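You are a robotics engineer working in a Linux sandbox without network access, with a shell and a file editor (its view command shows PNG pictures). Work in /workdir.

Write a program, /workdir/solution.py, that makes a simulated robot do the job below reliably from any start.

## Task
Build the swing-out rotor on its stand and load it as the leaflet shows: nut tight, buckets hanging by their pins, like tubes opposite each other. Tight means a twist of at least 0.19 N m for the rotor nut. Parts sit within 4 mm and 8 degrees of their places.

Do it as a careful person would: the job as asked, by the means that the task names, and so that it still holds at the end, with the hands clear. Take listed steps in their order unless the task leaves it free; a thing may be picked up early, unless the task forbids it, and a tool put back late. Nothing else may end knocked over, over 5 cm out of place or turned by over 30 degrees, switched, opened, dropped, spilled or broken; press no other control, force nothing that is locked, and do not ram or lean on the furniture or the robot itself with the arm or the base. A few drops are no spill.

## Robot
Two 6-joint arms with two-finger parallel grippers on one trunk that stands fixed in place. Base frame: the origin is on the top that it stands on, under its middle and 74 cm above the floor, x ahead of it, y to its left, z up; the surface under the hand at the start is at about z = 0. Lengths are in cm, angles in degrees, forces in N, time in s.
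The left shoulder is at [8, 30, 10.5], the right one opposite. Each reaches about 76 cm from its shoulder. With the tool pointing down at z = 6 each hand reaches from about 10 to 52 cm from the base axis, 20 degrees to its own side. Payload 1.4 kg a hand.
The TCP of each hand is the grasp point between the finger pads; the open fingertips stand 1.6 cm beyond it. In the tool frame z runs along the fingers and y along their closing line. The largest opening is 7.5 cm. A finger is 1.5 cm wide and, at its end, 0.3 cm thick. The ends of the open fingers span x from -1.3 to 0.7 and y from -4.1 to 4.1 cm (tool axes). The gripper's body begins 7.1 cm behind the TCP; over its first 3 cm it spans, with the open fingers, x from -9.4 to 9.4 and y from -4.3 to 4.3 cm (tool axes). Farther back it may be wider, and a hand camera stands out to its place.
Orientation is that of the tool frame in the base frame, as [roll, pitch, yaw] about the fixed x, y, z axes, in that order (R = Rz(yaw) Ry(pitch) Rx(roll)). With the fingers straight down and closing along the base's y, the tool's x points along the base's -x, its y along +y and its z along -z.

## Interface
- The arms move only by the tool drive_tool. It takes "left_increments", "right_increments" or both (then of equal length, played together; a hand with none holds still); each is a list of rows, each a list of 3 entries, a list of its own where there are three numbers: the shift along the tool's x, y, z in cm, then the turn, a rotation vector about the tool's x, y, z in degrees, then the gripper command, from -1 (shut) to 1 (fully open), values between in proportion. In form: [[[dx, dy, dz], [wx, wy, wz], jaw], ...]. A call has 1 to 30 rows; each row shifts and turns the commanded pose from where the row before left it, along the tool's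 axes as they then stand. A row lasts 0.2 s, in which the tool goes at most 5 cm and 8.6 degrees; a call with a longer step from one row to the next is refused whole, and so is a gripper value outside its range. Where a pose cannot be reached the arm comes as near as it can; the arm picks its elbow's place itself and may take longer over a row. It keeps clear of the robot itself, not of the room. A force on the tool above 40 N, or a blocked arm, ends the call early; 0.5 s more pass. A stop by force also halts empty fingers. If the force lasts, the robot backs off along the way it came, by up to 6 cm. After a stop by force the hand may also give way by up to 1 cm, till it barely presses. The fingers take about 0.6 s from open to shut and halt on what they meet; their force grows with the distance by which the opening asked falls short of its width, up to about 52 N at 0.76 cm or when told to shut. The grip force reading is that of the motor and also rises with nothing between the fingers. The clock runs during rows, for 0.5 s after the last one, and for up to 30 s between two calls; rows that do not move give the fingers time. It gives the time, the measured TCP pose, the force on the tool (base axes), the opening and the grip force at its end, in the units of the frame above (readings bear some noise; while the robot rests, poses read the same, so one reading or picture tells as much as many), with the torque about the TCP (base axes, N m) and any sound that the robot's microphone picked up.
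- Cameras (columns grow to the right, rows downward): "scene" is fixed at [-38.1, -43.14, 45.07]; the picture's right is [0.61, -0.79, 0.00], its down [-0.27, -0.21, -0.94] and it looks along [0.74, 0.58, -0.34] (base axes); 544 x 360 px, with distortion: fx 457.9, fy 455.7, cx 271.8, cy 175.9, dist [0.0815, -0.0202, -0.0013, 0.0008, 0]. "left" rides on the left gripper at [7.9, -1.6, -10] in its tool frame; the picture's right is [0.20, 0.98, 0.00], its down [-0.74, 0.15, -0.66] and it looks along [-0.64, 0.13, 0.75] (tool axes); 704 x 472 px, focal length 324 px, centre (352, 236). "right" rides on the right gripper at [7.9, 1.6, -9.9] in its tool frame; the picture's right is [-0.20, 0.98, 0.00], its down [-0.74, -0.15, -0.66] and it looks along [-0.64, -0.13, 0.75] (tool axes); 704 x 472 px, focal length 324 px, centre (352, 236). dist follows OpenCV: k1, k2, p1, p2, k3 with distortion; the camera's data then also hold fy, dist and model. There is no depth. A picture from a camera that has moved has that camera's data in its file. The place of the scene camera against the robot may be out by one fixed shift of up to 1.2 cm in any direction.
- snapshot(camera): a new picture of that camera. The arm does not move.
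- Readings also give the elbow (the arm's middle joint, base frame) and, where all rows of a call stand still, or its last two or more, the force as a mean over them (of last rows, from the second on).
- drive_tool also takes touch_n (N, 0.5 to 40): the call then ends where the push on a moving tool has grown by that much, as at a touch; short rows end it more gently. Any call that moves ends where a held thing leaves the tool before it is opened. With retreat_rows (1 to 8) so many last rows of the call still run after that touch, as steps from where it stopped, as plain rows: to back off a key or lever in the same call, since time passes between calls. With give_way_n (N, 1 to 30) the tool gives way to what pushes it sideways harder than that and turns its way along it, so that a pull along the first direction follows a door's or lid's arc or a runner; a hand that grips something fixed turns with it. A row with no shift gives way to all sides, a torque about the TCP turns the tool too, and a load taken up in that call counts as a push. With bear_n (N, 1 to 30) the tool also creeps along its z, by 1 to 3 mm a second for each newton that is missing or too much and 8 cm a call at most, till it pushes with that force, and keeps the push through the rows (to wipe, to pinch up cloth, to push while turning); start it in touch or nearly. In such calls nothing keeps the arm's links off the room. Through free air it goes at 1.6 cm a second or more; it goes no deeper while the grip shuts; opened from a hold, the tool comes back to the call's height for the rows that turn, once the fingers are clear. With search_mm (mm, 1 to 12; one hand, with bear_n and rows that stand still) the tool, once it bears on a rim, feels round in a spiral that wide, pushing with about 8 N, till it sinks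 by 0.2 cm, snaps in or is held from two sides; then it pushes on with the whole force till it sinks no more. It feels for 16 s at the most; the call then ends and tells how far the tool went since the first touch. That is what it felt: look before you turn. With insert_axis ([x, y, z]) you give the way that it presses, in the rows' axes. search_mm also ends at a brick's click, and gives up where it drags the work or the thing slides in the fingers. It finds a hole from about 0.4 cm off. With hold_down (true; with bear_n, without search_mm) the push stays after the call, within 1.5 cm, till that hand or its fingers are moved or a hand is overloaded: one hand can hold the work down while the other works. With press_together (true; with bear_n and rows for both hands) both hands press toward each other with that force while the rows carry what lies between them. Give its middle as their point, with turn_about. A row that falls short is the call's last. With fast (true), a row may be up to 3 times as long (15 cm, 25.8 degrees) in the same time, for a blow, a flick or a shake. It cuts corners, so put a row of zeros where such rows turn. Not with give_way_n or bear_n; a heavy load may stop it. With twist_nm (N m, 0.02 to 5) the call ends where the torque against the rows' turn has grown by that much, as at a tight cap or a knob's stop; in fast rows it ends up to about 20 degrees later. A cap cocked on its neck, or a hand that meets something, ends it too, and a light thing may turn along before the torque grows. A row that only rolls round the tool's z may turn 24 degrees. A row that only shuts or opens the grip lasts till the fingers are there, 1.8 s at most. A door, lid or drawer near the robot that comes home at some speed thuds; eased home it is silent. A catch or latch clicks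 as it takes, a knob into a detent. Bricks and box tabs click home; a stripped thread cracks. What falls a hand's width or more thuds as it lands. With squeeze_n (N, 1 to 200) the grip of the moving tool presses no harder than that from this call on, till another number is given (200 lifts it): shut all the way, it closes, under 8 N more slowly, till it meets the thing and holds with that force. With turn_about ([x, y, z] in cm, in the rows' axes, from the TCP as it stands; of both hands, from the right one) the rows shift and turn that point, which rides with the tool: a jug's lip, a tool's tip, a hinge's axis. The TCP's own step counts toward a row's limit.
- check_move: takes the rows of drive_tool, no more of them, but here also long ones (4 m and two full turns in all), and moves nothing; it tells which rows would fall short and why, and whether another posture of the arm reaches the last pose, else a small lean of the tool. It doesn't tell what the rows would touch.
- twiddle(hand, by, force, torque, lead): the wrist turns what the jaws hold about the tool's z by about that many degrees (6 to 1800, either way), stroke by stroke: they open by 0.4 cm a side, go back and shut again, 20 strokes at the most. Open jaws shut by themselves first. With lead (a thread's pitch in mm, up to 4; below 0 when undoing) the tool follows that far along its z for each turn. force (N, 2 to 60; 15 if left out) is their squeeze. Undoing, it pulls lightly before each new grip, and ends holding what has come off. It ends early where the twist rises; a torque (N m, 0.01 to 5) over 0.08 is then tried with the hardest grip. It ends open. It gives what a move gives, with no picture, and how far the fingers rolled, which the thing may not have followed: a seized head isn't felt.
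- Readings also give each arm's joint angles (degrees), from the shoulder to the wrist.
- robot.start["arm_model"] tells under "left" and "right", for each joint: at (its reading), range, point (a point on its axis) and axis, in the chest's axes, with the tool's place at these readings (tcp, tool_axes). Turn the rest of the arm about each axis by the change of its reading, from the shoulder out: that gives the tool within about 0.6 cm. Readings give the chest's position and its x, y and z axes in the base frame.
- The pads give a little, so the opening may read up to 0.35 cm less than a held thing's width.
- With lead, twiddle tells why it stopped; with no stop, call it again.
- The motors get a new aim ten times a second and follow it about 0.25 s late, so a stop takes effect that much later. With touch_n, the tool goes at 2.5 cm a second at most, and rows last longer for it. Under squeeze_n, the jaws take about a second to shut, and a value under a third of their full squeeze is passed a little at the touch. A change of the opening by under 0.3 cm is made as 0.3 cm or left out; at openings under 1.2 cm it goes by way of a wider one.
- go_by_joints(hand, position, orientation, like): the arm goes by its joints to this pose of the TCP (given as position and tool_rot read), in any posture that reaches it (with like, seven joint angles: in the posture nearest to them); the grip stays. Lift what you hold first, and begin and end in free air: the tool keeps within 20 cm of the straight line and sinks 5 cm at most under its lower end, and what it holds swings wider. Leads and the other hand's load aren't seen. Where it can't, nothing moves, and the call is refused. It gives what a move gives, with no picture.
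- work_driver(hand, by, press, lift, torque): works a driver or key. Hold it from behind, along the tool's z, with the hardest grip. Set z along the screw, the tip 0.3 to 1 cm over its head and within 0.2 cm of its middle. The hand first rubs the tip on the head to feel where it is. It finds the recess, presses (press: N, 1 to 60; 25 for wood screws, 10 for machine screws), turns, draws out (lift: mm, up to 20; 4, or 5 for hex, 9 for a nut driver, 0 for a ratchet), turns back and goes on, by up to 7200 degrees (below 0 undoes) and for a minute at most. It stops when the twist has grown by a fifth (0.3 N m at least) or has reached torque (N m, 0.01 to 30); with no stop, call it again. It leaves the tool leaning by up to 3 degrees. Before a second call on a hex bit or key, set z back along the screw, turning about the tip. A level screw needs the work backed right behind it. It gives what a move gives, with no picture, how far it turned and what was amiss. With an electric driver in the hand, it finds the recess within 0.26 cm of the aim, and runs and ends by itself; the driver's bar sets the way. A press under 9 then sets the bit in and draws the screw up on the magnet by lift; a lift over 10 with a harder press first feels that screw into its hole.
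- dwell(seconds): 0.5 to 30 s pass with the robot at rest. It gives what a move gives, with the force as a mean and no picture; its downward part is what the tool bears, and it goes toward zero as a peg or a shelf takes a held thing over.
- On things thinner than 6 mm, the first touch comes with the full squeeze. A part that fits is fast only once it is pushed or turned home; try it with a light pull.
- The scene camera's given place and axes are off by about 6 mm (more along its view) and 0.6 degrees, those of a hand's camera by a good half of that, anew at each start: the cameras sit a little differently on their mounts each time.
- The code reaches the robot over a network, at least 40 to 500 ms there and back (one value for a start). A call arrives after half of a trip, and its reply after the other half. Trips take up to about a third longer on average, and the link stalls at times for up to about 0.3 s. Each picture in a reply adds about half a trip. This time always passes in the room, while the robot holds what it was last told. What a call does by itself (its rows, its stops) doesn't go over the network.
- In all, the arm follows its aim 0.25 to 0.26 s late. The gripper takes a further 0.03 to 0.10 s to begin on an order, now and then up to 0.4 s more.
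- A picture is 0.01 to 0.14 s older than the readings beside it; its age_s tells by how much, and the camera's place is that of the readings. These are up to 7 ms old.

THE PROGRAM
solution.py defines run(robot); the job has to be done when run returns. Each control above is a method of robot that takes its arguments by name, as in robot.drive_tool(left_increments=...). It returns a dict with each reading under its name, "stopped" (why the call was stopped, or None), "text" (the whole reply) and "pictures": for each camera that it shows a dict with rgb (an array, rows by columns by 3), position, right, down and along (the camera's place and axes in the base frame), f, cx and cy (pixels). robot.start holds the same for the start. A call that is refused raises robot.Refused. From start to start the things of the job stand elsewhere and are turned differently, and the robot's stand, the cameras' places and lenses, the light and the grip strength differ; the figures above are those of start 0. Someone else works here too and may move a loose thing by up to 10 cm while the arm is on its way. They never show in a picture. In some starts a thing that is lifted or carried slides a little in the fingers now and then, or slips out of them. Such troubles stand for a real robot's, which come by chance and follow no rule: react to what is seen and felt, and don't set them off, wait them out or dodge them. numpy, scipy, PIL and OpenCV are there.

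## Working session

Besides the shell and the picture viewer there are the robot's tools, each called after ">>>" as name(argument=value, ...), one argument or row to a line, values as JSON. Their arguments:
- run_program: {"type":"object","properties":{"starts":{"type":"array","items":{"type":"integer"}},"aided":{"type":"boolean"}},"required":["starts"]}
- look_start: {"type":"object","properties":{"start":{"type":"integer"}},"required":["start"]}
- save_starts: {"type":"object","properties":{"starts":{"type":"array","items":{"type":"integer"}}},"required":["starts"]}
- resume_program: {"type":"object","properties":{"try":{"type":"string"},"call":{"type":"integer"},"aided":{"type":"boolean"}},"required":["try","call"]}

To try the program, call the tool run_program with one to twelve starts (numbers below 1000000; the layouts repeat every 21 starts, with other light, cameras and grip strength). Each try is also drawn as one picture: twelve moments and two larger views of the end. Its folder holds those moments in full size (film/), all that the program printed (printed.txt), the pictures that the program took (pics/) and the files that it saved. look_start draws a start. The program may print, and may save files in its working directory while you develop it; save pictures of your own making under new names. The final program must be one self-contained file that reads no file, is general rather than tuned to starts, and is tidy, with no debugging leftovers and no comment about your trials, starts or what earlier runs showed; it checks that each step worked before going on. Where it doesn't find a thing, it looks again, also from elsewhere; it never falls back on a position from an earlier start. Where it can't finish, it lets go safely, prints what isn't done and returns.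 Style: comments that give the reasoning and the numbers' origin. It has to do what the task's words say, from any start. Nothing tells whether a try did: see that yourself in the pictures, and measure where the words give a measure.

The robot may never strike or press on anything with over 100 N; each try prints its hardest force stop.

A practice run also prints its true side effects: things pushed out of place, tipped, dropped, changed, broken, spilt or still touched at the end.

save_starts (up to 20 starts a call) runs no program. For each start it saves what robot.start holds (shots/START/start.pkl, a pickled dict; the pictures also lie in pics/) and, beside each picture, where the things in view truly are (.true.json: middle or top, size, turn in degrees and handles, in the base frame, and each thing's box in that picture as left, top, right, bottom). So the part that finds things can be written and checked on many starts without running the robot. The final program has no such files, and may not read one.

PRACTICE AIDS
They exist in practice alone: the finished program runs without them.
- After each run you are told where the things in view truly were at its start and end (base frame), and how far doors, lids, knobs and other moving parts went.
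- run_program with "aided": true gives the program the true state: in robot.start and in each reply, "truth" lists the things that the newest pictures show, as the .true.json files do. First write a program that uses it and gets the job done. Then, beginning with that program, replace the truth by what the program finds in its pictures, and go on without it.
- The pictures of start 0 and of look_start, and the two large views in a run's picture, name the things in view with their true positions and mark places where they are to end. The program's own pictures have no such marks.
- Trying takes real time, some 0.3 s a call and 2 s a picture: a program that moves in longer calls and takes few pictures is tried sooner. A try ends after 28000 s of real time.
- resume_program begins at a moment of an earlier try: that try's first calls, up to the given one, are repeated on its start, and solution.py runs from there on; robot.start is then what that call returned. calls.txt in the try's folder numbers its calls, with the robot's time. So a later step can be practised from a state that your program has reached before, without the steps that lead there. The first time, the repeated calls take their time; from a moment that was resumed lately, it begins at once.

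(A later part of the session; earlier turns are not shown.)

```bash
cd /workdir && cat src/i_look.py
```

```text
# ---------------------------------------------------------------------------- looking

# Postures for looking round, as Planner.posture() gives them for the left arm. On the near ring
# the fingertips stay over the tallest parts (12.5 cm) and well short of the leaflet.
NEAR_RING, FAR_RING = (17, 16.5, 0, 4), (27, 21, 0, 14)
NEAR_BEARINGS = {"left": (-15, -50, -85, 20, 60, 105), "right": (0, -45, -90, -20, 45)}
FAR_BEARINGS = {"left": (75, 42, 12, -18, -50), "right": (10, -22, -55)}
BACKLASH = spread(0.2, 0.4)  # the play in the joints shifts a hand by some millimetres, unread
BUMPED = spread((0.5, 0.5, 0.02), (0.1, 0.1, 6))
ASKEW = spread(0.35, 4)  # a part that may not have gone right into its seat


def slack_of(thing):
    """How a thing can have moved since it was seen last, in its own axes."""
    if isinstance(thing.parent, Hand):  # it can slide and turn in the plane of the pads
        to_own = in_axes(thing.local).T @ lever(thing.local[:3, 3] - PAD)
        return to_own @ spread((0.35, 0.04, 0.35), (0.7, 6, 1.5)) @ to_own.T
    if thing.seat:
        return play_of(thing.shape) if thing.checked else ASKEW
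    return BUMPED + standing(thing.shape, 0)


class Lookout:
    """Keeps the map up to date, and moves the arms through it."""

    def __init__(self, robot):
        self.robot = robot
        self.arms = [Arm(robot, side) for side in ("left", "right")]
        self.world = self.table = None
        self.planner = Planner()
        self.last_seen = {}

    def snapshot(self, arm):
        return Picture(self.robot.snapshot(camera=arm.side)["pictures"][arm.side], arm)

    def survey(self):
        """Looks round with both hands, learns their errors and maps the table."""
        pictures = []
        for arm in self.arms:  # nothing is known yet, so straight up and in, then along the ring
            arm.begin()
            here = self.planner.posture(arm, arm.read)
            way = [here, (here[0], here[1], 16, here[3], 8), (here[0], 24, 19, 0, 12)]
            for k, posture in enumerate([*((b, *NEAR_RING) for b in NEAR_BEARINGS[arm.side]), PARKED]):
                way.append(mirrored(arm, posture))
                legs = [self.planner.leg(*np.array(pair)) for pair in zip(way, way[1:])]
                arm.follow(self.planner.tools_at(arm, np.vstack(legs)), OPEN if k < 3 else 0.0)
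                way = way[-1:]
                pictures.append(self.snapshot(arm))
                if k < 3:
                    arm.eye.calibrate(pictures[-1])
            arm.parked = True
        self.map_from(pictures)
        for arm in self.arms:
            for bearing in FAR_BEARINGS[arm.side]:
                goal = self.planner.tools_at(arm, [mirrored(arm, (bearing, *FAR_RING))])
                if self.planner.room(arm, goal, 0.0)[0] > 3:
                    self.move(arm, goal[0])
                    pictures.append(self.snapshot(arm))
        self.map_from(pictures)

    def map_from(self, pictures):
        """Makes the map afresh from these pictures."""
        world = self.world = self.planner.world = Map(self.arms)
        postures = [arm.read for arm in self.arms]
        for arm in self.arms:
            own = [picture for picture in pictures if picture.hand is arm]
            for picture in own:
                picture.mask_hand()
            tints = sorted((picture.greenest() for picture in own), key=sum)
            arm.eye.table_tint = np.median(tints[:len(tints) * 2 // 3], 0)
        # The first round learns the hands' errors from the parts that can't be mistaken.
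        for shapes in ((STAND, SLEEVE, BUCKET), PARTS, ()):
            if shapes is PARTS:
                world.things.clear()
                world.find_leaflet(pictures)
            for thing in world.things:
                thing.merit = 0.0
            for picture in pictures:
                world.begin(picture)
                for thing in world.in_view(picture, 75):
                    seen = world.measure(picture, [thing], picture.hand.rest, BACKLASH)
                    thing.merit += 0 if seen is None else 1 if seen else -0.7
                    if seen and not shapes:
                        world.turn(picture, thing)
                for shape in shapes:
                    world.discover(picture, shape)
                picture.colours.clear()
            for shape in PARTS:
                ranked = sorted(world.of(shape), key=lambda thing: -thing.merit)
                for rank, thing in enumerate(ranked):
                    if thing.merit <= 0 or rank >= shape.count + bool(shapes):
                        world.things.remove(thing)
        self.place_rack()
        self.table = world.from_above(pictures, TABLE)
        for arm, read in zip(self.arms, postures):
            arm.read = read

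    def place_rack(self):
        """The rack is not looked for: its tubes stand in a row along its middle."""
        tubes = [tube for tube in self.world.of(*TUBES) if tube.parent is None]
        if len(tubes) == 4:
            places = np.array([tube.place * (1, 1, 0) for tube in tubes])
            row = np.linalg.svd(places - places.mean(0))[2][0]
            frame = upright(places.mean(0), math.degrees(math.atan2(row[1], row[0])))
            rack = self.world.of(RACK) or [self.world.add(RACK, frame, spread(0, 0))]
            rack[0].local = frame

    def lose(self, thing):
        self.last_seen[thing.shape] = thing.place
        self.world.things.remove(thing)

    def missing(self):
        return [shape for shape in PARTS if len(self.world.of(shape)) < shape.count]

    def look(self, arm, *wanted):
        """Takes a picture and measures all in it. Tells for each wanted thing if it was seen."""
        world, picture = self.world, self.snapshot(arm)
        world.begin(picture)
        things = [thing for thing in world.in_view(picture, 45) if thing.shape is not LEAFLET]
        # All that stands is first laid on the picture together, and then the stand with its load:
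        # many edges at once don't catch on their neighbours, as those of one part may.
        standing_things = [thing for thing in things if not isinstance(thing.parent, Hand)]
        if len(standing_things) > 1:
            world.measure(picture, standing_things, arm.rest, BACKLASH)
        seated = [thing for thing in things if thing.checked]
        seen = {}
        if seated:
            stand = seated[0].bearers[-1]
            seen[stand] = world.measure(picture, [stand, *seated], stand.slot, BUMPED)
        for thing in things:
            if thing in seen:
                world.measure(picture, [thing])
                continue
            sought = thing in wanted and not thing.checked
            seen[thing] = world.measure(picture, [thing], thing.slot, slack_of(thing), sought)
            if seen[thing]:
                world.turn(picture, thing)
            if thing.parent is None and seen[thing] is not None:
                thing.merit = 1.0 if seen[thing] else min(thing.merit, 1) - 0.6 - sought
                if thing.merit < 0 and thing.shape is not STAND:
                    self.lose(thing)
        for shape in self.missing():
            world.discover(picture, shape)
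        return [seen.get(thing) for thing in wanted]

    def move(self, arm, goal, opening=None):
        """Takes an arm to a pose by a free way, once the other one is out of the way."""
        for other in self.arms:
            if other is not arm:
                self.park(other)
        self.travel(arm, goal, opening)

    def travel(self, arm, goal, opening=None):
        gap = arm.gap if opening is None else max(arm.gap, opening)
        arm.follow(self.planner.route(arm, goal, gap), opening)

    def park(self, arm):
        if not arm.parked:
            self.travel(arm, self.planner.parking(arm))
            arm.parked = True

    def viewpoints(self):
        """Arms and tool poses to look from, over all that stands."""
        found = []
        for arm in self.arms:
            tools = self.planner.tools_at(arm, [
                mirrored(arm, (bearing, out, height, yaw, pitch))
                for bearing in range(-105, 121, 15) for yaw in (-75, -35, 0, 35, 75)
                for out, height, pitch in ((16, 16.5, 5), (26, 17, 6), (27, 22, 18), (37, 19, 22),
                                           (47, 19, 36))])
            tools = tools[self.planner.leeway(arm, tools) > 2]
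            found += [(arm, tool) for tool in tools[self.planner.room(arm, tools, 0.0) > 1.5]]
        return found

    def search(self, shapes):
        """Looks for missing parts, each time from where most of the likely places are in view."""
        if not set(shapes) & set(self.missing()):
            return
        spots = TABLE_GRID[(TABLE_GRID % 2 == 0).all(1) & (self.table.ravel() > -0.9)]
        chance = 0.02 + sum(np.exp(-(norm(spots - self.last_seen[shape] * (1, 1, 0)) / 14) ** 2)
                            for shape in shapes if shape in self.last_seen)
        chance = chance * np.where(norm(spots - (25, 15, 0)) < 52, 1, 0.1)
        views, clear = self.viewpoints(), []
        for arm, tool in views:  # the camera sees 47 by 36 degrees to a side; its hand hides the top
            x, y, z = carry(inv(tool @ arm.eye.mount), spots).T
            clear.append((abs(x) < 0.95 * z) & (y > -0.62 * z) & (y < 0.6 * z)
                         & ((y < -0.1 * z) | (abs(x) > 0.4 * z)) & (z < 42))
        clear = np.array(clear, np.float32)
        for _ in range(18):
            best = (clear @ chance).argmax()
            chance, clear[best] = chance * (1 - 0.75 * clear[best]), 0
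            try:
                self.move(*views[best], 0.0)
            except NoWay:
                continue
            self.look(views[best][0])
            if not set(shapes) & set(self.missing()):
                return
```

```bash
cd /workdir && sed -n 1,300p src/j_job.py
```

```text
# ---------------------------------------------------------------------------- the job

class Seat(collections.namedtuple("Seat", "parent local entry mouth within")):
    """A place for a part, at `local` in the parent thing's frame (or on the table).

    The part passes over the parent when it is `entry` higher, and begins to fit at `mouth`
    higher, where it should be `within` that much of the middle.
    """

    @property
    def frame(self):
        """Upright under the mouth, even if the parent is a bucket that hangs a little askew."""
        frame = self.parent.frame @ self.local if self.parent else self.local
        return upright(carry(frame, self.mouth * EZ) - self.mouth * EZ, yaw_of(frame))

    @property
    def chain(self):
        return [self.parent, *self.parent.bearers] if self.parent else []

    def in_view(self, arm, tool):
        """Whether its mouth is well inside the picture's near edge, 36 degrees off the middle."""
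        _, down, along = carry(inv(tool @ arm.eye.mount), carry(self.frame, self.mouth * EZ))
        return down > -0.6 * along


ROTOR_LEVEL = SHOULDER + COLLAR.height
WASHER_LEVEL = ROTOR_LEVEL + ROTOR.height
NUT_LEVEL = WASHER_LEVEL + WASHER.height
THREAD = 0.8  # the nut drops on to the stud until it is this far from the washer
TWIST = 0.29  # N m beyond friction: 0.19 is asked, and the stand begins to spin at about 0.8
SLEEVE_FLOOR, TUBE_FLOOR = 0.8, 0.6  # of a sleeve in its bucket, and of a tube in its sleeve
ORDER = ([COLLAR], [ROTOR], [WASHER], [NUT], [BUCKET], [SLEEVE], TUBES)
MOST_TROUBLES = 12  # in one step of the leaflet
HOVER = 1.4  # the room under a part, or under the fingertips, before they come down


def pick_lift(shape):
    """How high a hand stands over its grip to look, and to draw the part out."""
    return RACK.height + 1 if shape in TUBES else shape.height - GRIPS[shape].floor + HOVER


def spot_for(shape, frame):
    """A place to set a part down on for a while: on the table, or in a hole of the rack."""
    depth = RACK.height - TUBE_FOOT if shape in TUBES else 0.0
    return Seat(None, upright(frame[:3, 3], yaw_of(frame)), depth + 0.5, depth, 0.15 if depth else 0.5)


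class Job(Lookout):
    inspected = tight = reviewed = False
    targets = ()  # the seats still to try for the held part, the best first

    def seats_for(self, shape):
        """The free seats for this kind of part, farthest first, as a hand reaches over the near."""
        world = self.world
        if shape is BUCKET:
            place = pose((FORK_RADIUS, 0, FORK_FLOOR + PIN_RADIUS - PIN_HEIGHT))
            seats = [Seat(world.of(ROTOR)[0], upright((0, 0, 0), yaw) @ place, 6.3, 1.0, 0.06)
                     for yaw in range(0, 360, 90)]
        elif shape is SLEEVE or shape in TUBES:
            holder, floor, within = ((BUCKET, SLEEVE_FLOOR, 0.06) if shape is SLEEVE
                                     else (SLEEVE, TUBE_FLOOR, 0.15))
            seats = [Seat(thing, pose(floor * EZ), holder.height - floor, holder.height - floor,
                          within) for thing in world.of(holder) if thing.seat]
        else:
            level, mouth, within = {COLLAR: (SHOULDER, SHAFT_TOP, 0.09),
                                    ROTOR: (ROTOR_LEVEL, SHAFT_TOP, 0.05),
                                    WASHER: (WASHER_LEVEL, STUD_TOP, 0.05),
                                    NUT: (NUT_LEVEL + THREAD, STUD_TOP, 0.05)}[shape]
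            seats = [Seat(world.of(STAND)[0], pose(level * EZ), STUD_TOP - level, mouth - level,
                          within)]
        done = [thing for thing in world.of(*(TUBES if shape in TUBES else [shape])) if thing.seat]

        def allowed(seat):
            # Seats side by side are 9 cm apart, opposite ones 12.7. Like tubes go opposite.
            apart = [(norm(seat.frame[:2, 3] - thing.place[:2]), thing.shape) for thing in done]
            return all(distance > 4 and (shape not in TUBES or (distance > 11) == (other is shape))
                       for distance, other in apart)

        return sorted(filter(allowed, seats), key=self.nearness)

    def nearness(self, seat):
        return -norm(seat.frame[:3, 3] - self.arms[0].linkage.base)

    def under(self, seat):
        """What a seat rests on: the grips are made to pass it closely."""
        on_stand = seat.parent and seat.parent.shape is STAND
        return [thing for thing in self.world.things
                if thing is seat.parent or (on_stand and thing.parent is seat.parent)]

    def merits(self, arm, thing, frame=None, seat=None):
        """The merit of each grip on a part: where it stands or would stand, or in a seat."""
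        shape = thing.shape
        frame = seat.frame if seat else thing.frame if frame is None else frame
        lift = seat.entry + HOVER if seat else pick_lift(shape)
        skip = [thing, *self.under(seat)] if seat else [thing, thing.parent]
        return self.planner.merit(arm, grips_on(shape, frame), lift, GRIPS[shape].width + SLACK, skip)

    def free_spots(self, thing):
        """Spots on the table, clear of all else, to set a part down on."""
        radius = thing.shape.radius
        width = int(4 * radius + 8)
        table = cv2.blur(self.table, (width, width)).ravel()
        spots = TABLE_GRID[(table > -0.1) & (TABLE_GRID % 2 == 0).all(1)]
        for other in self.world.things:
            if other is not thing and other.parent is not self.arms[0] and other.parent is not self.arms[1]:
                low = other.shape.height if other.shape is not LEAFLET else 0
                points = carry(inv(other.frame), spots) * (1, 1, 0) + low / 8 * EZ
                spots = spots[other.shape.distance(points) > radius + 3.5 + 3 * (other.shape is STAND)]
        return spots[norm(spots - MAST_PLACE) > 14 + radius]

    def plan(self, thing, seat):
        """The best arm and grip for a part, and where it goes: to its seat, or first to a spot on
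        the table for the other hand or a better grip. Returns merit, arm, grip and seat."""
        period = thing.shape.period if thing.turn_known else 0
        picks = {arm: self.merits(arm, thing) for arm in self.arms}
        tools = grips_on(thing.shape, thing.frame)
        for arm, tool in thing.failed:
            picks[arm] -= 3 * np.exp(-(norm(rotvec((tools @ inv(tool)).reshape(-1, 4, 4))) / 25) ** 2
                                     ).reshape(picks[arm].shape)
        ends = {arm: over_turns(self.merits(arm, thing, seat=seat), period) for arm in self.arms}
        if thing.shape not in TUBES:  # the close fits need a view from above
            ends = {arm: np.where(PITCHES <= 42, end, -np.inf) for arm, end in ends.items()}
        options = [(picks[arm] + ends[arm], 0.0, arm, seat) for arm in self.arms]
        if thing.shape not in TUBES and max(option[0].max() for option in options) < 4:
            last = max(self.arms, key=lambda arm: ends[arm].max())
            spots = self.free_spots(thing)
            for arm in (arm for arm in self.arms if np.isfinite(picks[arm].max())):
                cost = sum((norm(spots - each.linkage.base * (1, 1, 0)) - best) ** 2
                           for each, best in ((last, 28), (arm, 33 + 10 * (arm is last))))
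                for _ in range(min(5, len(spots))):
                    spot = spots[cost.argmin()]
                    cost[norm(spots - spot) < 5] = np.inf
                    there = {each: self.merits(each, thing, upright(spot)) for each in {arm, last}}
                    for k in range(int(period // 10) or 1):
                        put, take = (np.roll(there[each], -k, 0) if period else
                                     over_turns(there[each], 0) for each in (arm, last))
                        options.append(((picks[arm] + over_turns(put, period)) / 2,
                                        (take + ends[last]).max() / 2 - 2.5, arm,
                                        spot_for(thing.shape, upright(spot, YAWS[k]))))
        merits, rest, arm, target = max(options, key=lambda option: option[0].max() + option[1])
        return merits.max() + rest, arm, np.unravel_index(merits.argmax(), merits.shape), target

    def inspect(self, thing, enough, others=()):
        """Looks at a thing from close by and from different sides, until it was seen often enough.

        For each picture that showed it, tells which of the others were seen.
        """
        sightings, used = [], []
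        for _ in range(enough + 3):
            top = max(each.place[2] + each.shape.height for each in [thing, *others])
            tools = pose([*thing.place[:2], top + 3], hand_axes(YAWS[:, None], PITCHES))
            merits = np.array([self.planner.merit(arm, tools, 1.3, OPEN, ()) for arm in self.arms])
            for yaw in used:
                merits -= 2 * np.exp(-(wrap(YAWS - yaw) / 35) ** 2)[:, None]
            if not np.isfinite(merits.max()):
                break
            arm, yaw, pitch = np.unravel_index(merits.argmax(), merits.shape)
            used.append(YAWS[yaw])
            self.move(self.arms[arm], tools[yaw, pitch], OPEN)
            seen, *rest = self.look(self.arms[arm], thing, *others)
            sightings += [rest] if seen else []
            if len(sightings) == enough or thing not in self.world.things:
                break
        return sightings

    def headroom(self, arm, tool, gap, least, *skip):
        """How far a hand can go straight up from a pose: at best until it is over all parts."""
        lifts = np.arange(least, max(12.5 - tool[2, 3], least + 0.5), 1.0)
        tools = raised(tool, lifts)
        free = (self.planner.leeway(arm, tools) > 2) & (self.planner.room(arm, tools, gap, None, skip) > 0.5)
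        return lifts[max(np.cumprod(free).sum() - 1, 0)]

    def pick(self, arm, thing, grip):
        """Takes a part. Returns False, with empty hand, if it stands otherwise than planned."""
        shape, planned, turn_known = thing.shape, thing.frame, thing.turn_known
        width, _, squeeze = GRIPS[shape]
        low = shape.height - GRIPS[shape].floor + HOVER
        high = self.headroom(arm, grips_on(shape, planned)[grip], width + SLACK, pick_lift(shape), thing)
        for lift in [high, low] if high > low + 2 else [low]:
            goal = raised(grips_on(shape, thing.frame)[grip], lift)
            if lift == high or high <= low + 2:
                self.move(arm, goal, width + SLACK)
            else:
                arm.follow([goal])
            seen = self.look(arm, thing)[0]
            if seen is False or (seen is None and lift == low):
                raise Trouble(f"the {shape.name} is not where it was")
            change = step_between(planned, thing.frame, thing.place)
            if (norm(change[:3]) > 1.2 or (shape.period and abs(change[5]) > 10)
                    or thing.turn_known != turn_known):
                return False
        if not turn_known:
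            raise Trouble(f"the pins of the {shape.name} are not seen")
        if not arm.reaches(raised(grips_on(shape, thing.frame)[grip], -0.3)):
            raise Trouble(f"the arm does not get down to the {shape.name}")
        for _ in range(3):
            goal = grips_on(shape, thing.frame)[grip]
            arm.arrive(goal, goal[:3, 3], 0.12, tries=2)
            if self.look(arm, thing)[0] is False:
                raise Trouble(f"the {shape.name} has moved away")
            miss = grips_on(shape, thing.frame)[grip][:3, 3] - arm.true()[:3, 3]
            if norm(miss[:2]) < 0.22 and abs(miss[2]) < 0.12:
                break
        local = inv(arm.true()) @ thing.frame
        arm.shut(squeeze)
        if abs(arm.gap - width + 0.1) > 0.45:
            raise Trouble(f"the fingers missed the {shape.name}")
        # The pads set the part midway between them, and parallel to them.
        held = carry(local, (GRIPS[shape].floor + 0.7) * EZ)
        local = pose(-held[1] * EY) @ about(held, np.degrees(np.cross(local[:3, 2], EY)
                                                             * -local[1, 2])) @ local
        self.world.put(thing, arm, local, spread(0.08, 1.2))
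        arm.load, thing.seat, thing.checked = thing, None, False
        arm.rise(high)
        return True

    def best_turn(self, arm, seat):
        """The turn in which the held part is best brought to a seat; None if it can't be."""
        thing = arm.load
        turns = pose(axes=rot(np.outer(np.arange(0, 360, thing.shape.period or 10), EZ)))
        merits = self.planner.merit(arm, seat.frame @ turns @ inv(thing.local), seat.entry + HOVER,
                                    arm.gap + 1.0, self.under(seat))
        return turns[merits.argmax()] if np.isfinite(merits.max()) else None

    def bring(self, arm, seat):
        """Brings the held part over its seat. Returns the turn in which it is to sit there."""
        def hover():
            turn = self.best_turn(arm, seat)
            if turn is None:
                raise Trouble(f"the {arm.load.shape.name} has slid out of reach of its place")
            return turn, raised(seat.frame @ turn @ inv(arm.load.local), seat.entry + HOVER)

        tool = hover()[1]
        if seat.parent and not seat.in_view(arm, tool):
            # A long part in a slanting hand hides its seat, so first look from farther back.
            ahead = heading(hand_angles(tool)[0])
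            views = np.array([pose(up * EZ - back * ahead) @ tool
                              for back in (3, 6, 9, 12) for up in (0, 1.5, 3, 5)])
            good = ((self.planner.leeway(arm, views) > 2) & [seat.in_view(arm, view) for view in views]
                    & (self.planner.room(arm, views, arm.gap, arm.load) > 0.6))
            if good.any():
                self.move(arm, views[good.argmax()])
                self.sight(arm, seat)
        for _ in range(2):  # once more if the part or its seat turns out to have shifted
            turn, tool = hover()
            self.move(arm, tool)
            self.sight(arm, seat)
            miss = step_between(arm.load.frame, raised(seat.frame @ turn, seat.entry + HOVER),
                                arm.load.place)
            if norm(miss[:3]) < 1.2 and norm(miss[3:5]) < 4:
                break
        return turn

    def sight(self, arm, seat):
        """Measures the held part and its seat in one picture."""
        self.world.loosen(arm.load, spread(0.01, 0.2))
        seen = self.look(arm, arm.load, *seat.chain)
        if not seen[0]:
            raise Trouble(f"the {arm.load.shape.name} is not seen in the hand")
        if False in seen[1:] and not any(seen[1:]):
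            raise Trouble(f"the {seat.parent.shape.name} is not where it was")

    def line_up(self, arm, seat, turn, height):
        """Holds the part this high over its seat, and corrects until a picture agrees."""
        for _ in range(4):
            wanted = raised(seat.frame @ turn, height)
            arm.arrive(wanted @ inv(arm.load.local), wanted[:3, 3], seat.within)
            self.sight(arm, seat)
            miss = step_between(arm.load.frame, raised(seat.frame @ turn, height), arm.load.place)
            twist = abs(miss[5]) if arm.load.shape.period else 0
            if norm(miss[:2]) < 1.3 * seat.within and norm(miss[3:5]) < 1.5 and twist < 1:
                break

    def height_over(self, arm, seat):
        return arm.load.place[2] - seat.frame[2, 3]

    def lower(self, arm, seat, level):
        """Lowers the held part to a level over its seat. Tells if it got there."""
        start, aim = self.height_over(arm, seat), arm.aim
        for asked in np.linspace(start, level, int((start - level) / 1.3) + 2)[1:]:
            arm.run([raised(aim, z - start) for z in
                     np.linspace(start + arm.aim[2, 3] - aim[2, 3], asked, 4)[1:]])
            # The arm gives way by 1 cm to 10 N, so a part that is held up is pressed gently.
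            for size in (0.1, 0.2, 0.3, None):
                if self.height_over(arm, seat) < asked + 0.22:
                    break
                if size is None:
                    return False
                self.wiggle(arm, seat, size)
        return True

    def wiggle(self, arm, seat, size):
        """Feels round for the hole, rocking the part so that it does not jam."""
        aim, angles = arm.aim, np.arange(12) * 60.0
        rocked = arm.shake(aim, arm.load.place, 1.2 * np.sin(np.radians(angles * 1.5 + 45)))
        arm.run([*(pose(size * heading(angle)) @ each for angle, each in zip(angles, rocked)), aim])

    def insert(self, arm, seat):
        """Puts the held part into its seat. Returns the turn in which it sits there."""
        thing, turn = arm.load, self.bring(arm, seat)
```

```bash
cd /workdir && sed -n 300,600p src/j_job.py; cat tools/foot.py
```

```text
        thing, turn = arm.load, self.bring(arm, seat)
        if not seat.mouth:
            self.line_up(arm, seat, turn, 0.7)
            arm.rise(-0.2 - self.height_over(arm, seat))
            return turn
        deep = seat.mouth > 5  # what is deep in a smooth bore slides the last millimetre by itself
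        for _ in range(3):
            if seat.entry > seat.mouth + 1:
                self.line_up(arm, seat._replace(within=0.12), turn, seat.entry + 0.3)
            self.line_up(arm, seat, turn, seat.mouth + 0.2 + seat.within)
            if self.lower(arm, seat, max(seat.mouth - 0.6, 0)):
                self.lower(arm, seat, 0.1 if deep else -0.05)
                # A part that was held up may have slid up between the fingers instead.
                if (self.look(arm, thing, *seat.chain)[0] is not False
                        and self.height_over(arm, seat) < (0.6 if deep else 0.3)):
                    return turn
            arm.rise(max(seat.mouth + 0.5 - self.height_over(arm, seat), 0.3))
            self.sight(arm, seat)
        raise Trouble(f"the {thing.shape.name} does not go into its place")

    def let_go(self, arm, seat, turn):
        """Opens, draws back, and looks how the part sits."""
        thing = arm.load
        arm.set_opening(arm.gap + 1.1)
        arm.load, thing.seat = None, seat if seat.parent else None
        self.world.put(thing, seat.parent, seat.local @ turn,
                       play_of(thing.shape) if seat.parent else standing(thing.shape, 0.4))
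        arm.rise(thing.shape.height - GRIPS[thing.shape].floor + HOVER)
        if self.look(arm, thing, *seat.chain)[0]:
            thing.checked = self.sits(thing)

    @staticmethod
    def sits(thing):
        """Whether a part is in its seat, by a stricter measure than the task's 4 mm and 8 degrees."""
        if not thing.seat:
            return False
        off = carry(thing.local, thing.shape.middle) - carry(thing.seat.local, thing.shape.middle)
        return norm(off[:2]) < 0.3 and off[2] < 0.3 and tilt_of(thing.local) < 5

    def ways_down(self, arm, thing):
        """Where a part can be set down again: where it came from, or in easy reach."""
        spots = [] if thing.shape in TUBES else self.free_spots(thing)
        spots = sorted(spots, key=lambda spot: abs(norm(spot - arm.linkage.base * (1, 1, 0)) - 28))
        return [spot_for(thing.shape, frame)
                for frame in (thing.origin, thing.origin, *map(upright, spots[:60:6]))]

    def place(self, arm):
        """Puts the held part into the first of its targets that this grip allows."""
        while self.targets:
            seat = self.targets.pop(0)
            if self.best_turn(arm, seat) is not None:
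                return self.let_go(arm, seat, self.insert(arm, seat))
        raise Stuck(f"there is no place to put the {arm.load.shape.name}")

    def transfer(self, thing, seat):
        """Brings a part to a seat, or a step nearer to it. Tells if there is a way to do so."""
        merit, arm, grip, target = self.plan(thing, seat)
        if not np.isfinite(merit):
            return False
        shape, tool = thing.shape, grips_on(thing.shape, thing.frame)[grip]
        # If the target will not do, another seat may; else the part is put down and taken anew.
        if thing.parent is None:
            thing.origin = thing.frame
        self.targets = [target, target, *self.seats_for(shape), *self.ways_down(arm, thing)]
        try:
            if self.pick(arm, thing, grip):
                self.place(arm)
        except Trouble:
            thing.failed.append((arm, tool))
            raise
        return True

    def fit_one(self, shapes):
        """Brings one part of these kinds to its seat, or a step nearer to it."""
        pairs = [(thing, seat) for shape in shapes for seat in self.seats_for(shape)
                 for thing in self.world.of(shape) if not thing.seat]
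        pairs.sort(key=lambda pair: (round(self.nearness(pair[1]), 1),
                                     norm(pair[0].place - self.arms[0].linkage.base)))
        if not any(self.transfer(*pair) for pair in pairs):
            raise Trouble(f"no {shapes[0].name} can be {'reached' if pairs else 'found'}")

    def check(self, thing):
        """Finds out how a part sits that was let go over its seat, and sets it anew if need be."""
        if not self.inspect(thing, 2):
            self.lose(thing)
            raise Trouble(f"the {thing.shape.name} is not in its place")
        thing.checked = self.sits(thing)
        if not thing.checked:
            self.transfer(thing, thing.seat)
            raise Trouble(f"the {thing.shape.name} did not sit right")

    def stroke_for(self, nut):
        """The arm, first yaw, pitch and sweep of the best clockwise stroke round the nut."""
        seat = nut.seat._replace(local=pose(NUT_LEVEL * EZ), entry=THREAD + 1)
        merits = np.array([self.merits(arm, nut, seat=seat) for arm in self.arms])
        worst = np.minimum.accumulate([np.roll(merits, k, 1) for k in range(19)])
        worst = worst + 1.2 * np.sqrt(np.arange(19))[:, None, None, None]
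        steps, arm, yaw, pitch = np.unravel_index(worst.argmax(), worst.shape)
        if steps < 3:
            raise Trouble("there is no room to turn the nut")
        return self.arms[arm], yaw, pitch, 10.0 * steps

    def nut_height(self, arm, nut):
        """Measures how far the nut still is from the washer."""
        self.world.loosen(nut, spread((0.01, 0.01, 0.07), 0.2))
        if not self.look(arm, nut, nut.parent)[0]:
            nut.checked = False
            raise Trouble("the nut is not seen on its stud")
        return nut.local[2, 3] - NUT_LEVEL

    def tighten(self):
        """Runs the nut down, stroke by stroke, until the hand has twice felt the twist asked."""
        nut, opening = self.world.of(NUT)[0], GRIPS[NUT].width + SLACK
        arm, yaw, pitch, sweep = self.stroke_for(nut)
        turns = np.linspace(0, -sweep, int(sweep / 7.5) + 1)

        def tools():
            first = grips_on(NUT, upright(nut.place, yaw_of(nut.seat.frame)))[yaw, pitch]
            return np.array([about(nut.place, turn * EZ) @ first for turn in turns])

        at = len(turns) // 2
        self.move(arm, raised(tools()[at], NUT.height + 1), opening)
        self.nut_height(arm, nut)
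        # The fingers slip at about 0.015 N m for each newton of squeeze, which spares the thread.
        squeeze, idle, felt = 30, [0.1], 0
        # The thread's pitch is 1.25 mm, so 6.5 turns lead down; twice as many are allowed.
        for _ in range(int(13 * 360 / sweep)):
            arm.follow(tools()[at::-1])
            height = self.nut_height(arm, nut)
            arm.arrive(tools()[0], nut.place, 0.15, tries=2)
            arm.shut(squeeze)
            aims = arm.aims_for(raised(tools(), -0.25 if height > THREAD - 0.15 else -0.08))
            # Fingers that slip for long climb off the nut, so near its seat it goes row by row.
            at, stride, twists = 0, 1 if height < 0.3 else 6, []
            while at < len(aims) - 1 and felt < 2 and sum(each > TWIST / 2 for each in twists) < 4:
                arm.run(aims[at + 1:at + stride + 1])
                at = min(at + stride, len(aims) - 1)
                twists.append(arm.twist - np.median(idle))
                felt += twists[-1] > TWIST
                if twists[-1] < TWIST / 2:
                    idle.append(arm.twist)
            arm.set_opening(opening)
            if felt == 2:
                arm.rise(NUT.height + 1)
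                if self.nut_height(arm, nut) > 0.25:
                    raise Trouble("the nut jams before it is down")
                nut.seat, self.tight = nut.seat._replace(local=pose(NUT_LEVEL * EZ)), True
                return
            squeeze += 8 * (max(twists) > TWIST / 2)
        raise Trouble("the nut does not get tight")

    def recover(self):
        """After a trouble: finds out what the hands still hold, and lifts them straight clear."""
        for arm in self.arms:
            if arm.parked:
                continue
            arm.run([arm.aim] * 3)
            if arm.load and abs(arm.gap - GRIPS[arm.load.shape].width) > 0.6:
                self.lose(arm.load)
                arm.load = None
            if not arm.load and arm.opening == 0 and arm.gap > 0.4:
                arm.set_opening(arm.gap + 1.1)
            lifts = np.arange(0.5, 12, 0.5)
            tools = raised(arm.true(), lifts)
            room = np.minimum(self.planner.room(arm, tools, arm.gap, arm.load), 1.2)
            reached = np.cumprod(self.planner.leeway(arm, tools) > 1)
            arm.rise(lifts[np.argmax(np.where(reached, room, -9))])

    def lacking(self, shapes):
        """How many parts of these kinds are not in their seats."""
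        return sum(shape.count - sum(bool(thing.seat) for thing in self.world.of(shape))
                   for shape in shapes)

    def open_step(self):
        """The kinds of part of the first step that is not done; None if all are."""
        return next((shapes for shapes in ORDER
                     if self.lacking(shapes) or (NUT in shapes and not self.tight)), None)

    def undone(self):
        if not self.world:
            return ["all"]
        steps = [f"{self.lacking([shape])} x {shape.name}" for shapes in ORDER for shape in shapes
                 if self.lacking([shape])]
        return steps + ["tightening the nut"] * (not self.tight) or ["the last check"]

    def advance(self):
        """Does the next thing that is due. Returns False once there is none."""
        holding = [arm for arm in self.arms if arm.load]
        unchecked = [thing for thing in self.world.things if thing.seat and not thing.checked]
        shapes = self.open_step()
        if holding:
            self.place(holding[0])
        elif unchecked:
            self.check(unchecked[0])
        elif not shapes:
            if self.reviewed:
                return False
            self.reviewed = True
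            self.review()
        elif not self.world.of(STAND)[0].turn_known or not self.inspected:
            self.inspected = len(self.inspect(self.world.of(STAND)[0], 2)) > 0
            if not (self.inspected and self.world.of(STAND)[0].turn_known):
                raise Trouble("the stand's shaft is not seen")
        elif NUT in shapes and any(nut.seat for nut in self.world.of(NUT)):
            self.tighten()
        else:
            self.search(shapes)
            self.fit_one(shapes)
        return True

    def work(self):
        troubles, shaken = collections.Counter(), False
        while True:
            try:
                if shaken:
                    self.recover()
                shaken = False
                if not self.advance():
                    return
            except Trouble as trouble:
                print(trouble)
                step, shaken = (self.open_step() or ORDER[-1])[0], True
                troubles[step] += 1
                if troubles[step] > MOST_TROUBLES:
                    raise Stuck(trouble) from None

    def review(self):
        """Looks over the loaded rotor from two sides. Only the tubes can still be set anew."""
        parts = [thing for thing in self.world.things if thing.seat]
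        sightings = self.inspect(self.world.of(STAND)[0], 2, parts)
        for thing, seen in zip(parts, zip(*sightings)):
            if not self.sits(thing) or (False in seen and not any(seen)):
                print(f"a {thing.shape.name} does not look right")
                thing.checked = thing.shape not in TUBES

    def build(self):
        self.survey()
        self.search(PARTS)
        if not self.world.of(STAND):
            raise Stuck("the stand is not found")
        self.work()

    def leave(self):
        """Sets down what a hand still holds, and takes both hands clear."""
        for arm in self.arms:
            with contextlib.suppress(Trouble, Stuck):
                if arm.load:
                    self.recover()
                if arm.load:
                    self.targets = self.ways_down(arm, arm.load)
                    self.place(arm)
            with contextlib.suppress(Trouble):
                self.recover()
                self.park(arm)


def run(robot):
    job = Job(robot)
    try:
        job.build()
        print("The rotor is built and loaded.")
    except (Stuck, Trouble) as reason:
        print(f"Given up: {reason}. Not done: {', '.join(job.undone())}.")
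    if job.world:
        job.leave()
import glob,pickle,time,traceback,functools
DEV=dict(stop=None)
NAME={'rotor stand':'stand','swing bucket':'bucket','tube sleeve':'sleeve','thick washer':'washer','rotor nut':'nut'}
np.set_printoptions(suppress=True,linewidth=200,precision=2)
_f=open('dev.txt','a');N=dict(calls=0,pics=0,depth=0,t=0)
import builtins
def L(*a): builtins.print('%4d'%N['calls'],' '*N['depth'],*a,file=_f,flush=True)
def _d(x):
    if isinstance(x,Arm): return x.side[0].upper()
    if isinstance(x,Thing): return '%s%s'%(x.shape.name,x.place.round(1))
    if isinstance(x,Seat): return 'seat(%s %s)'%(x.parent.shape.name if x.parent else 'table',x.frame[:3,3].round(1))
    if isinstance(x,Shape): return x.name
    if isinstance(x,np.ndarray): return str(x[:3,3].round(1)) if x.shape==(4,4) else str(x.round(2)) if x.size<8 else '..'
    if isinstance(x,(list,tuple)): return '('+','.join(map(_d,x))+')' if len(x)<7 else '..'
    return '%.2f'%x if isinstance(x,float) else str(x)
def trace(cls,name,post=None):
    f=getattr(cls,name,None)
    if f is None: return
    def g(self,*a,**k):
        N['depth']+=1;t=time.process_time()
        try: r=f(self,*a,**k)
        except Trouble as e: N['depth']-=1;L(name,*map(_d,a),'!!',e);raise
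        N['depth']-=1;L(name,*(map(_d,a) if name not in('sight','lower','insert','bring') else ()),'->',_d(r) if r is not None else '',post(self,*a) if post else '',*(['%.1fs'%(time.process_time()-t)] if time.process_time()-t>2 else []));return r
    setattr(cls,name,g)
def _post(self,arm,*a): return 'posture %s'%Planner.posture(arm,arm.true()).round(0)
for n in 'plan inspect insert let_go survey tighten stroke_for recover search check review'.split(): trace(Job,n)
trace(Job,'pick',lambda s,arm,*a:'gap %.2f %s'%(arm.gap,_post(s,arm)));trace(Job,'bring',_post)
def _rel(s,arm,seat,*a):
    m=step_between(seat.frame,arm.load.frame,arm.load.place);return 'rel %s tilt %.1f twist %.1f F %s'%(m[:3].round(2),tilt_of(arm.load.frame),wrap(m[5],arm.load.shape.period or 1e-3),arm.reply[arm.side+'_contact_force'])
for n in 'sight lower'.split(): trace(Job,n,_rel)
_arr,_run=Arm.arrive,Arm.run;TR=[]
def arun(self,*a,**k): _run(self,*a,**k);TR.append(self.true())
def arrive(self,goal,pivot,*a,**k):
    TR.clear()
    try: _arr(self,goal,pivot,*a,**k)
    finally: L('arrive z%.1f'%pivot[2],*[(10*step_between(t,goal,pivot)[:3]).round(1) for t in TR],'rot %.1f'%norm(step_between(TR[-1],goal,pivot)[3:]) if TR else '')
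Arm.arrive,Arm.run=arrive,arun
_wig=Job.wiggle
def wig(self,arm,seat,*a): L('before wiggle h %.2f aim-read %.2f'%(self.height_over(arm,seat),arm.aim[2,3]-arm.read[2,3]),arm.reply[arm.side+'_contact_force']);return _wig(self,arm,seat,*a)
Job.wiggle=wig
NOTES=[]
def _note(self,p,ts,fit,loose):
    if fit is not None: NOTES.append((ts,fit,loose))
Map.note=_note
class P(pickle.Pickler):
    def persistent_id(s,o): return ('S',o.name) if isinstance(o,Shape) else ('C',o.__name__) if isinstance(o,type) and globals().get(o.__name__) is o else ('N',0) if isinstance(o,Proxy) else None
_look=Lookout.look;_snap=Lookout.snapshot
def snap(self,arm):
    global PIC;PIC=_snap(self,arm);return PIC
Lookout.snapshot=snap
def look(self,arm,*wanted):
    P(open('before%03d.pkl'%N['pics'],'wb')).dump((self.world,arm,wanted,self.last_seen))
    NOTES.clear();before=set(self.world.things);r=_look(self,arm,*wanted)
    out=['%s%s q%.2f s%.2f x%.0f'%('*'*lo,ts[0].shape.name[:3] if len(ts)==1 else 'G%d'%len(ts),f.quality,f.share,f.surprise) for ts,f,lo in NOTES if lo or (len(ts)==1 and ts[0] in wanted[:2]) or f.share>0.5 and(f.quality<0.5)]
    ch=['%s%s'%('+' if t not in before else '-',_d(t)) for t in before^set(self.world.things)]
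    L('look#%d'%(N['pics']-1),arm.side[0],''.join('?' if x is None else 'T' if x else 'F' for x in r),' | '.join(out),*ch)
    p=PIC;pickle.dump(dict(data=N['data'],camera=p.camera,f=p.focal,mount=arm.eye.mount,gap=p.gap,things=[(t.shape.name,t.frame,t.turn_known,t in wanted) for t in self.world.things],truth=N.get('truth')),open('look%03d.pkl'%(N['pics']-1),'wb'))
    return r
Lookout.look=look
_play=Arm.play
def play(self,*a,**k):
    r=_play(self,*a,**k)
    if r: L('STOP',r,self.reply[self.side+'_ft_torque'],self.reply[self.side+'_contact_force'],'gap',self.gap)
    return r
Arm.play=play
class Proxy:
    def __init__(s,robot): s.r=robot;s.start=robot.start;s.Refused=robot.Refused;s.log=[];s.survey=True
    def __getattr__(s,n):
        f=getattr(s.r,n)
        def g(**k):
            r=f(**k);N['calls']+=1
            for k2 in r:
                if 'sound' in k2 or 'hear' in k2: L('SOUND',k2,r[k2])
            if n=='snapshot':
                N['truth']=r.get('truth');N['data']={a:b for a,b in r['pictures'][k['camera']].items() if a!='rgb'};cv2.imwrite('p%03d.png'%N['pics'],r['pictures'][k['camera']]['rgb'][...,::-1]);N['pics']+=1
                if s.survey: r['cam']=k['camera'];r['gap']=[a for a in s.job.arms if a.side==k['camera']][0].gap;s.log.append(r)
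            return r
        return g
def save_state(job):
    P(open('state%04d.pkl'%N['calls'],'wb')).dump(job)
def load_state(path,robot):
    class U(pickle.Unpickler):
        def persistent_load(s,k): return robot if k[0]=='N' else globals()[k[1]] if k[0]=='C' else [v for v in globals().values() if isinstance(v,Shape) and v.name==k[1]][0]
    job=U(open(path,'rb')).load();job.robot=robot;N['calls']=int(path[-8:-4])
    for a in job.arms: a.robot=robot
    for t in job.world.things: t.__dict__.setdefault('failed',[])
    return job
_adv=Job.advance
def advance(self):
    save_state(self);L('=== state saved');return _adv(self)
Job.advance=advance
_survey=Job.survey
def survey(self):
    try: _survey(self)
    finally:
        if self.robot.survey: pickle.dump((self.robot.start,self.robot.log),open('log.pkl','wb'));self.robot.survey=False;self.robot.log=[]
    L(' '.join('%s/%.0f'%(_d(t),t.merit)+('y%.0f'%yaw_of(t.frame) if t.shape.period and t.turn_known else '') for t in self.world.things),[s.name for s in self.missing()])
    L([a.errors[:6].round(1) for a in self.arms])
Job.survey=survey
trace(Job,'nut_height',lambda s,arm,n:'')
_run_all=run;_init=Job.__init__
def init(self,robot): robot.job=self;_init(self,robot)
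Job.__init__=init
def main(robot): _run_all(robot)
_print=builtins.print
def print(*a): L('PRINT',*a);_print(*a)
def resumed(path,robot):
    job=robot.job=load_state(glob.glob('/workdir/runs/'+path.split('/')[0]+'*')[0]+'/state%04d.pkl'%int(path.split('/')[1]),robot);robot.survey=False;return job
def go_on(job):
    try: job.work()
    except Stuck as e: print('Stuck',e)
    job.leave()
def run(robot):
    try: main(Proxy(robot))
    except (Exception,SystemExit) as e:
        L(traceback.format_exc()[-600:] if not isinstance(e,(Trouble,Stuck)) else e);print('EXC',repr(e))
    L('cpu %.0f'%time.process_time(),'pics',N['pics'])
```

```bash
cd /workdir && cat tools/at.sh; W=210 tools/at.sh 030_start52 690 900 | head -120
```

```text
#!/bin/bash
# at.sh RUN FROM TO
cd /workdir; awk -v a=$2 -v b=$3 '$1+0>=a && $1+0<=b' runs/$1/dev.txt | grep -v -e 'search (' -e '=== state' -e 'fit_one' -e 'insert ->' ${4:+-e "$4"} | cut -c1-${W:-190}
 690   lower -> True rel [ 0.11 -0.01  6.14] tilt 0.4 twist 0.0 F [1.3, 3.9, 1.2]
 695   lower -> True rel [ 0.13 -0.03  0.17] tilt 0.1 twist -0.0 F [1.6, 3.0, 1.3]
 696   look#162 r TTTT buc q0.92 s0.54 x36 | *buc q0.92 s0.53 x4 | sle q0.69 s0.46 x5 | *sle q0.81 s0.46 x0 | *was q0.81 s0.35 x3
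 699   look#163 r TTTT buc q0.94 s0.49 x2 | sle q0.80 s0.52 x3
 699  let_go R seat(bucket [25.7  6.4  3.6]) [0. 0. 0.] ->  
 699  plan yellow tube[ 50.5 -11.5   0.5] seat(sleeve [35.7 -1.6  4.2]) -> (5.64,R,(9,8),seat(sleeve [35.7 -1.6  4.2])) 
 701   look#164 r T yel q0.84 s0.51 x8
 703   look#165 r T *G3 q0.64 s0.47 x11 | yel q0.79 s0.69 x21
 706   arrive z12.3 [-1.3 -1.  -3.5] [ 0.8 -0.1  1.6] rot 0.2
 707   look#166 r T red q0.42 s0.56 x15 | *yel q0.75 s0.62 x1 | yel q0.72 s0.69 x36 | *yel q0.81 s0.69 x3
 709   arrive z12.4 [ 0.   1.2 -0.1] [-0.9  0.4 -5.5] rot 0.6
 710   look#167 r T red q0.49 s0.52 x26 | *red q0.54 s0.52 x2 | yel q0.84 s0.69 x7
 711   arrive z12.4 [ 0.4 -0.2 -0.6] rot 0.4
 712   look#168 r T *red q0.66 s0.57 x4 | yel q0.85 s0.69 x4
 714  pick R yellow tube[ 50.1 -11.8   8.1] (9,8) -> True gap 2.11 posture [22. 47. 20. 22. 36.]
 716     look#169 r TTTTT yel q0.73 s0.73 x15 | *yel q0.85 s0.72 x4 | sle q0.86 s0.26 x1
 716    sight ->  rel [-5.02 -3.33  8.31] tilt 7.5 twist 0.0 F [2.7, 1.8, 1.3]
 718     look#170 r T???T yel q0.80 s0.72 x20
 718    sight ->  rel [-0.21  0.15  8.96] tilt 0.2 twist -0.0 F [-2.8, -1.8, -3.6]
 718   bring -> [0. 0. 0.] posture [44. 41. 25. -2. 29.]
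 722   arrive z12.5 [ 4.1 -0.4  3.3] [-1.2 -1.   3.8] [3.2 2.8 3.1] [-0.2 -0.7  0.6] rot 0.1
 723    look#171 r T??TT yel q0.78 s0.72 x4 | *yel q0.82 s0.72 x3
 723   sight ->  rel [-0.16 -0.16  8.4 ] tilt 3.0 twist 0.0 F [2.7, 3.1, 2.6]
 725   arrive z12.5 [ -1.2  -0.3 -17.1] [ -0.4  -1.1 -13.1] rot 0.6
 725  insert R seat(sleeve [35.8 -1.5  4.1]) !! the right hand is held back
 725  PRINT the right hand is held back
 727  recover ->  
 729     look#172 r TT?TT yel q0.77 s0.72 x10 | sle q0.85 s0.37 x7
 729    sight ->  rel [-3.12 -0.41 11.39] tilt 0.8 twist 0.0 F [2.2, 1.8, 2.7]
 731     look#173 r T??TT yel q0.72 s0.72 x7
 731    sight ->  rel [-0.84  0.3  11.03] tilt 0.8 twist -0.0 F [-0.7, -0.2, -0.9]
 733     look#174 r T??TT yel q0.78 s0.72 x8
 733    sight ->  rel [-0.36  0.29 10.74] tilt 0.7 twist -0.0 F [2.0, 1.5, 1.6]
 733   bring -> [0. 0. 0.] posture [53. 34. 26. -1. 27.] 2.1s
 735   arrive z12.6 [ 1.2 -0.1 -7.1] [-0.2 -0.3 -1.2] rot 0.2
 736    look#175 r T??TT yel q0.82 s0.71 x5
 736   sight ->  rel [0.04 0.08 8.47] tilt 0.6 twist -0.0 F [0.6, 1.5, 2.7]
 737   lower -> True rel [0.09 0.02 7.42] tilt 0.3 twist -0.0 F [2.9, 2.3, 2.4]
 739    before wiggle h 5.25 aim-read -1.12 [0.7, 2.0, 3.3]
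 744   lower -> True rel [ 0.1  -0.05  0.18] tilt 0.1 twist -0.0 F [2.9, 3.7, 4.6]
 745   look#176 r TTTTT *buc q0.77 s0.48 x21 | sle q0.91 s0.34 x43 | *sle q0.92 s0.34 x4 | yel q0.70 s0.31 x17 | *yel q0.88 s0.32 x14
 748   look#177 r TTTTT *buc q0.67 s0.36 x18 | sle q0.78 s0.41 x21 | yel q0.78 s0.58 x18
 748  let_go R seat(sleeve [26.9 -2.8  4.2]) [0. 0. 0.] ->  
 752    look#178 l T *buc q0.88 s0.43 x9 | *buc q0.84 s0.23 x5 | yel q0.86 s0.57 x59 | *yel q0.94 s0.58 x2
 756    look#179 r T yel q0.89 s0.58 x12
 756   inspect yellow tube[26.6 -2.9  4.2] 2 -> ((),()) 
 756  check yellow tube[26.6 -2.9  4.2] ->  
 756  plan red tube[ 47.5 -20.    0.7] seat(sleeve [35.8 -1.6  4.1]) -> (6.96,R,(3,7),seat(sleeve [35.8 -1.6  4.1])) 
 758   look#180 r T red q0.85 s0.68 x19
 760   look#181 r T red q0.88 s0.69 x15
 763   arrive z12.5 [ 1.  -0.3  6.6] [-1.2 -0.4 -5.5] rot 0.8
 764   look#182 r T red q0.79 s0.71 x14
 766   arrive z12.5 [ 0.9 -0.9 -1. ] [-0.5  0.3 -2.7] rot 0.3
 767   look#183 r T red q0.74 s0.70 x5
 768   arrive z12.5 [-0.6  0.5  1.3] rot 0.3
 769   look#184 r T red q0.77 s0.70 x6
 771  pick R red tube[ 47.9 -20.3   8.4] (3,7) -> True gap 2.11 posture [13. 43. 20. 37. 30.]
 773     look#185 r TTTTT red q0.75 s0.72 x16 | sle q0.90 s0.32 x1
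 773    sight ->  rel [ 0.46 -3.3   9.08] tilt 1.3 twist -0.0 F [2.6, 1.5, 2.5]
 775     look#186 r T??TT red q0.73 s0.71 x2 | *red q0.80 s0.71 x1
 775    sight ->  rel [ 0.38 -0.11  9.07] tilt 1.4 twist 0.0 F [-2.9, -4.4, -5.2]
 775   bring -> [0. 0. 0.] posture [43. 40. 25. -2. 30.]
 778   arrive z12.5 [0.8 2.4 9.4] [ 1.2  1.2 -0.5] [ 0.3  0.9 -0.1] rot 0.1
 779    look#187 r TT?TT red q0.80 s0.71 x1 | *red q0.85 s0.71 x7 | sle q0.83 s0.41 x15
 779   sight ->  rel [-0.88  0.02  8.53] tilt 6.8 twist 0.0 F [1.2, 1.0, 2.1]
 781   arrive z12.5 [ -5.1  -4.5 -17.2] [ -3.3  -2.8 -14.3] rot 4.2
 781  insert R seat(sleeve [35.8 -1.6  4.1]) !! the right hand is held back
 781  PRINT the right hand is held back
 783  recover ->  
 784   bring R seat(table [ 47.5 -20.    0.7]) !! the right arm fell short
 784  insert R seat(table [ 47.5 -20.    0.7]) !! the right arm fell short
 784  PRINT the right arm fell short
 786  recover ->  
 788     look#188 r T red q0.87 s0.72 x9
 788    sight ->  rel [ 0.29 -0.61  8.58] tilt 0.5 twist -0.0 F [-3.2, -0.3, -2.4]
 788   bring -> [0. 0. 0.] posture [ 13.  43.  21. -13.  23.]
 790   arrive z7.4 [-4.3 -0.6  2.1] [-0.2  1.   2. ] rot 0.4
 791    look#189 r T red q0.87 s0.72 x3
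 791   sight ->  rel [ 0.   -0.05  6.57] tilt 0.2 twist 0.0 F [3.9, 1.2, 2.0]
 792    before wiggle h 6.52 aim-read -0.31 [2.4, 1.1, 4.3]
 793    before wiggle h 6.47 aim-read -0.24 [-2.2, -0.9, -0.6]
 794    before wiggle h 6.46 aim-read -0.24 [-1.5, -0.9, 0.5]
 795   lower -> True rel [-0.15  0.03  5.72] tilt 0.3 twist -0.0 F [-3.2, -0.2, -2.8]
 800   lower -> True rel [-0.51  0.43  0.17] tilt 0.9 twist 0.0 F [2.6, 0.9, 0.7]
 801   look#190 r T *G2 q0.78 s0.70 x6 | red q0.42 s0.41 x60 | *red q0.84 s0.41 x6
 804   look#191 r F red q0.11 s0.69 x4 -red tube[ 47.5 -20.    0.7]
 804  let_go R seat(table [ 47.5 -20.    0.7]) [0. 0. 0.] ->  
 806   look#192 r  *yel q0.94 s0.70 x5
 808   look#193 r  
 810   look#194 r  
 812   look#195 r  
 815   look#196 l  
 817   look#197 l  
 820   look#198 l  *yel q0.72 s0.45 x14
 822   look#199 l  
 825   look#200 r  
 828   look#201 l  
 831   look#202 l  
 833   look#203 l  
 835   look#204 l  *buc q0.81 s0.38 x10
 838   look#205 r  *red q0.96 s0.68 x3
 841   look#206 l  
 843   look#207 l  
 846   look#208 r  
 849   look#209 l  
 849  plan red tube[ 47.  -24.5   0.6] seat(sleeve [35.8 -1.6  4.1]) -> (7.70,R,(32,7),seat(sleeve [35.8 -1.6  4.1])) 
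 852   look#210 r T red q0.90 s0.69 x3
 854   look#211 r T red q0.93 s0.70 x10
 857   arrive z12.5 [ 5.2 -0.7 -7.5] [-1.3 -0.2 -2. ] rot 0.2
 858   look#212 r T red q0.95 s0.69 x2
 860   arrive z12.5 [-0.1 -0.9  3.2] [-0.2 -0.5 -0. ] rot 0.3
 861   look#213 r T red q0.90 s0.70 x6
 863  pick R red tube[ 46.9 -24.6   8.6] (32,7) -> True gap 2.11 posture [ 8. 40. 20. -1. 30.]
 865     look#214 r TTTTT red q0.78 s0.72 x6 | sle q0.85 s0.36 x1
 865    sight ->  rel [ 2.99 -0.55  9.47] tilt 0.3 twist 0.0 F [-1.7, -2.1, -2.8]
 867     look#215 r T??TT red q0.77 s0.72 x5 | *red q0.81 s0.72 x7
 867    sight ->  rel [-0.86  0.25  8.99] tilt 6.5 twist 0.0 F [2.9, 2.2, 2.6]
 867   bring R seat(sleeve [35.8 -1.6  4.1]) !! the red tube has slid out of reach of its place
 867  insert R seat(sleeve [35.8 -1.6  4.1]) !! the red tube has slid out of reach of its place
 867  PRINT the red tube has slid out of reach of its place
```

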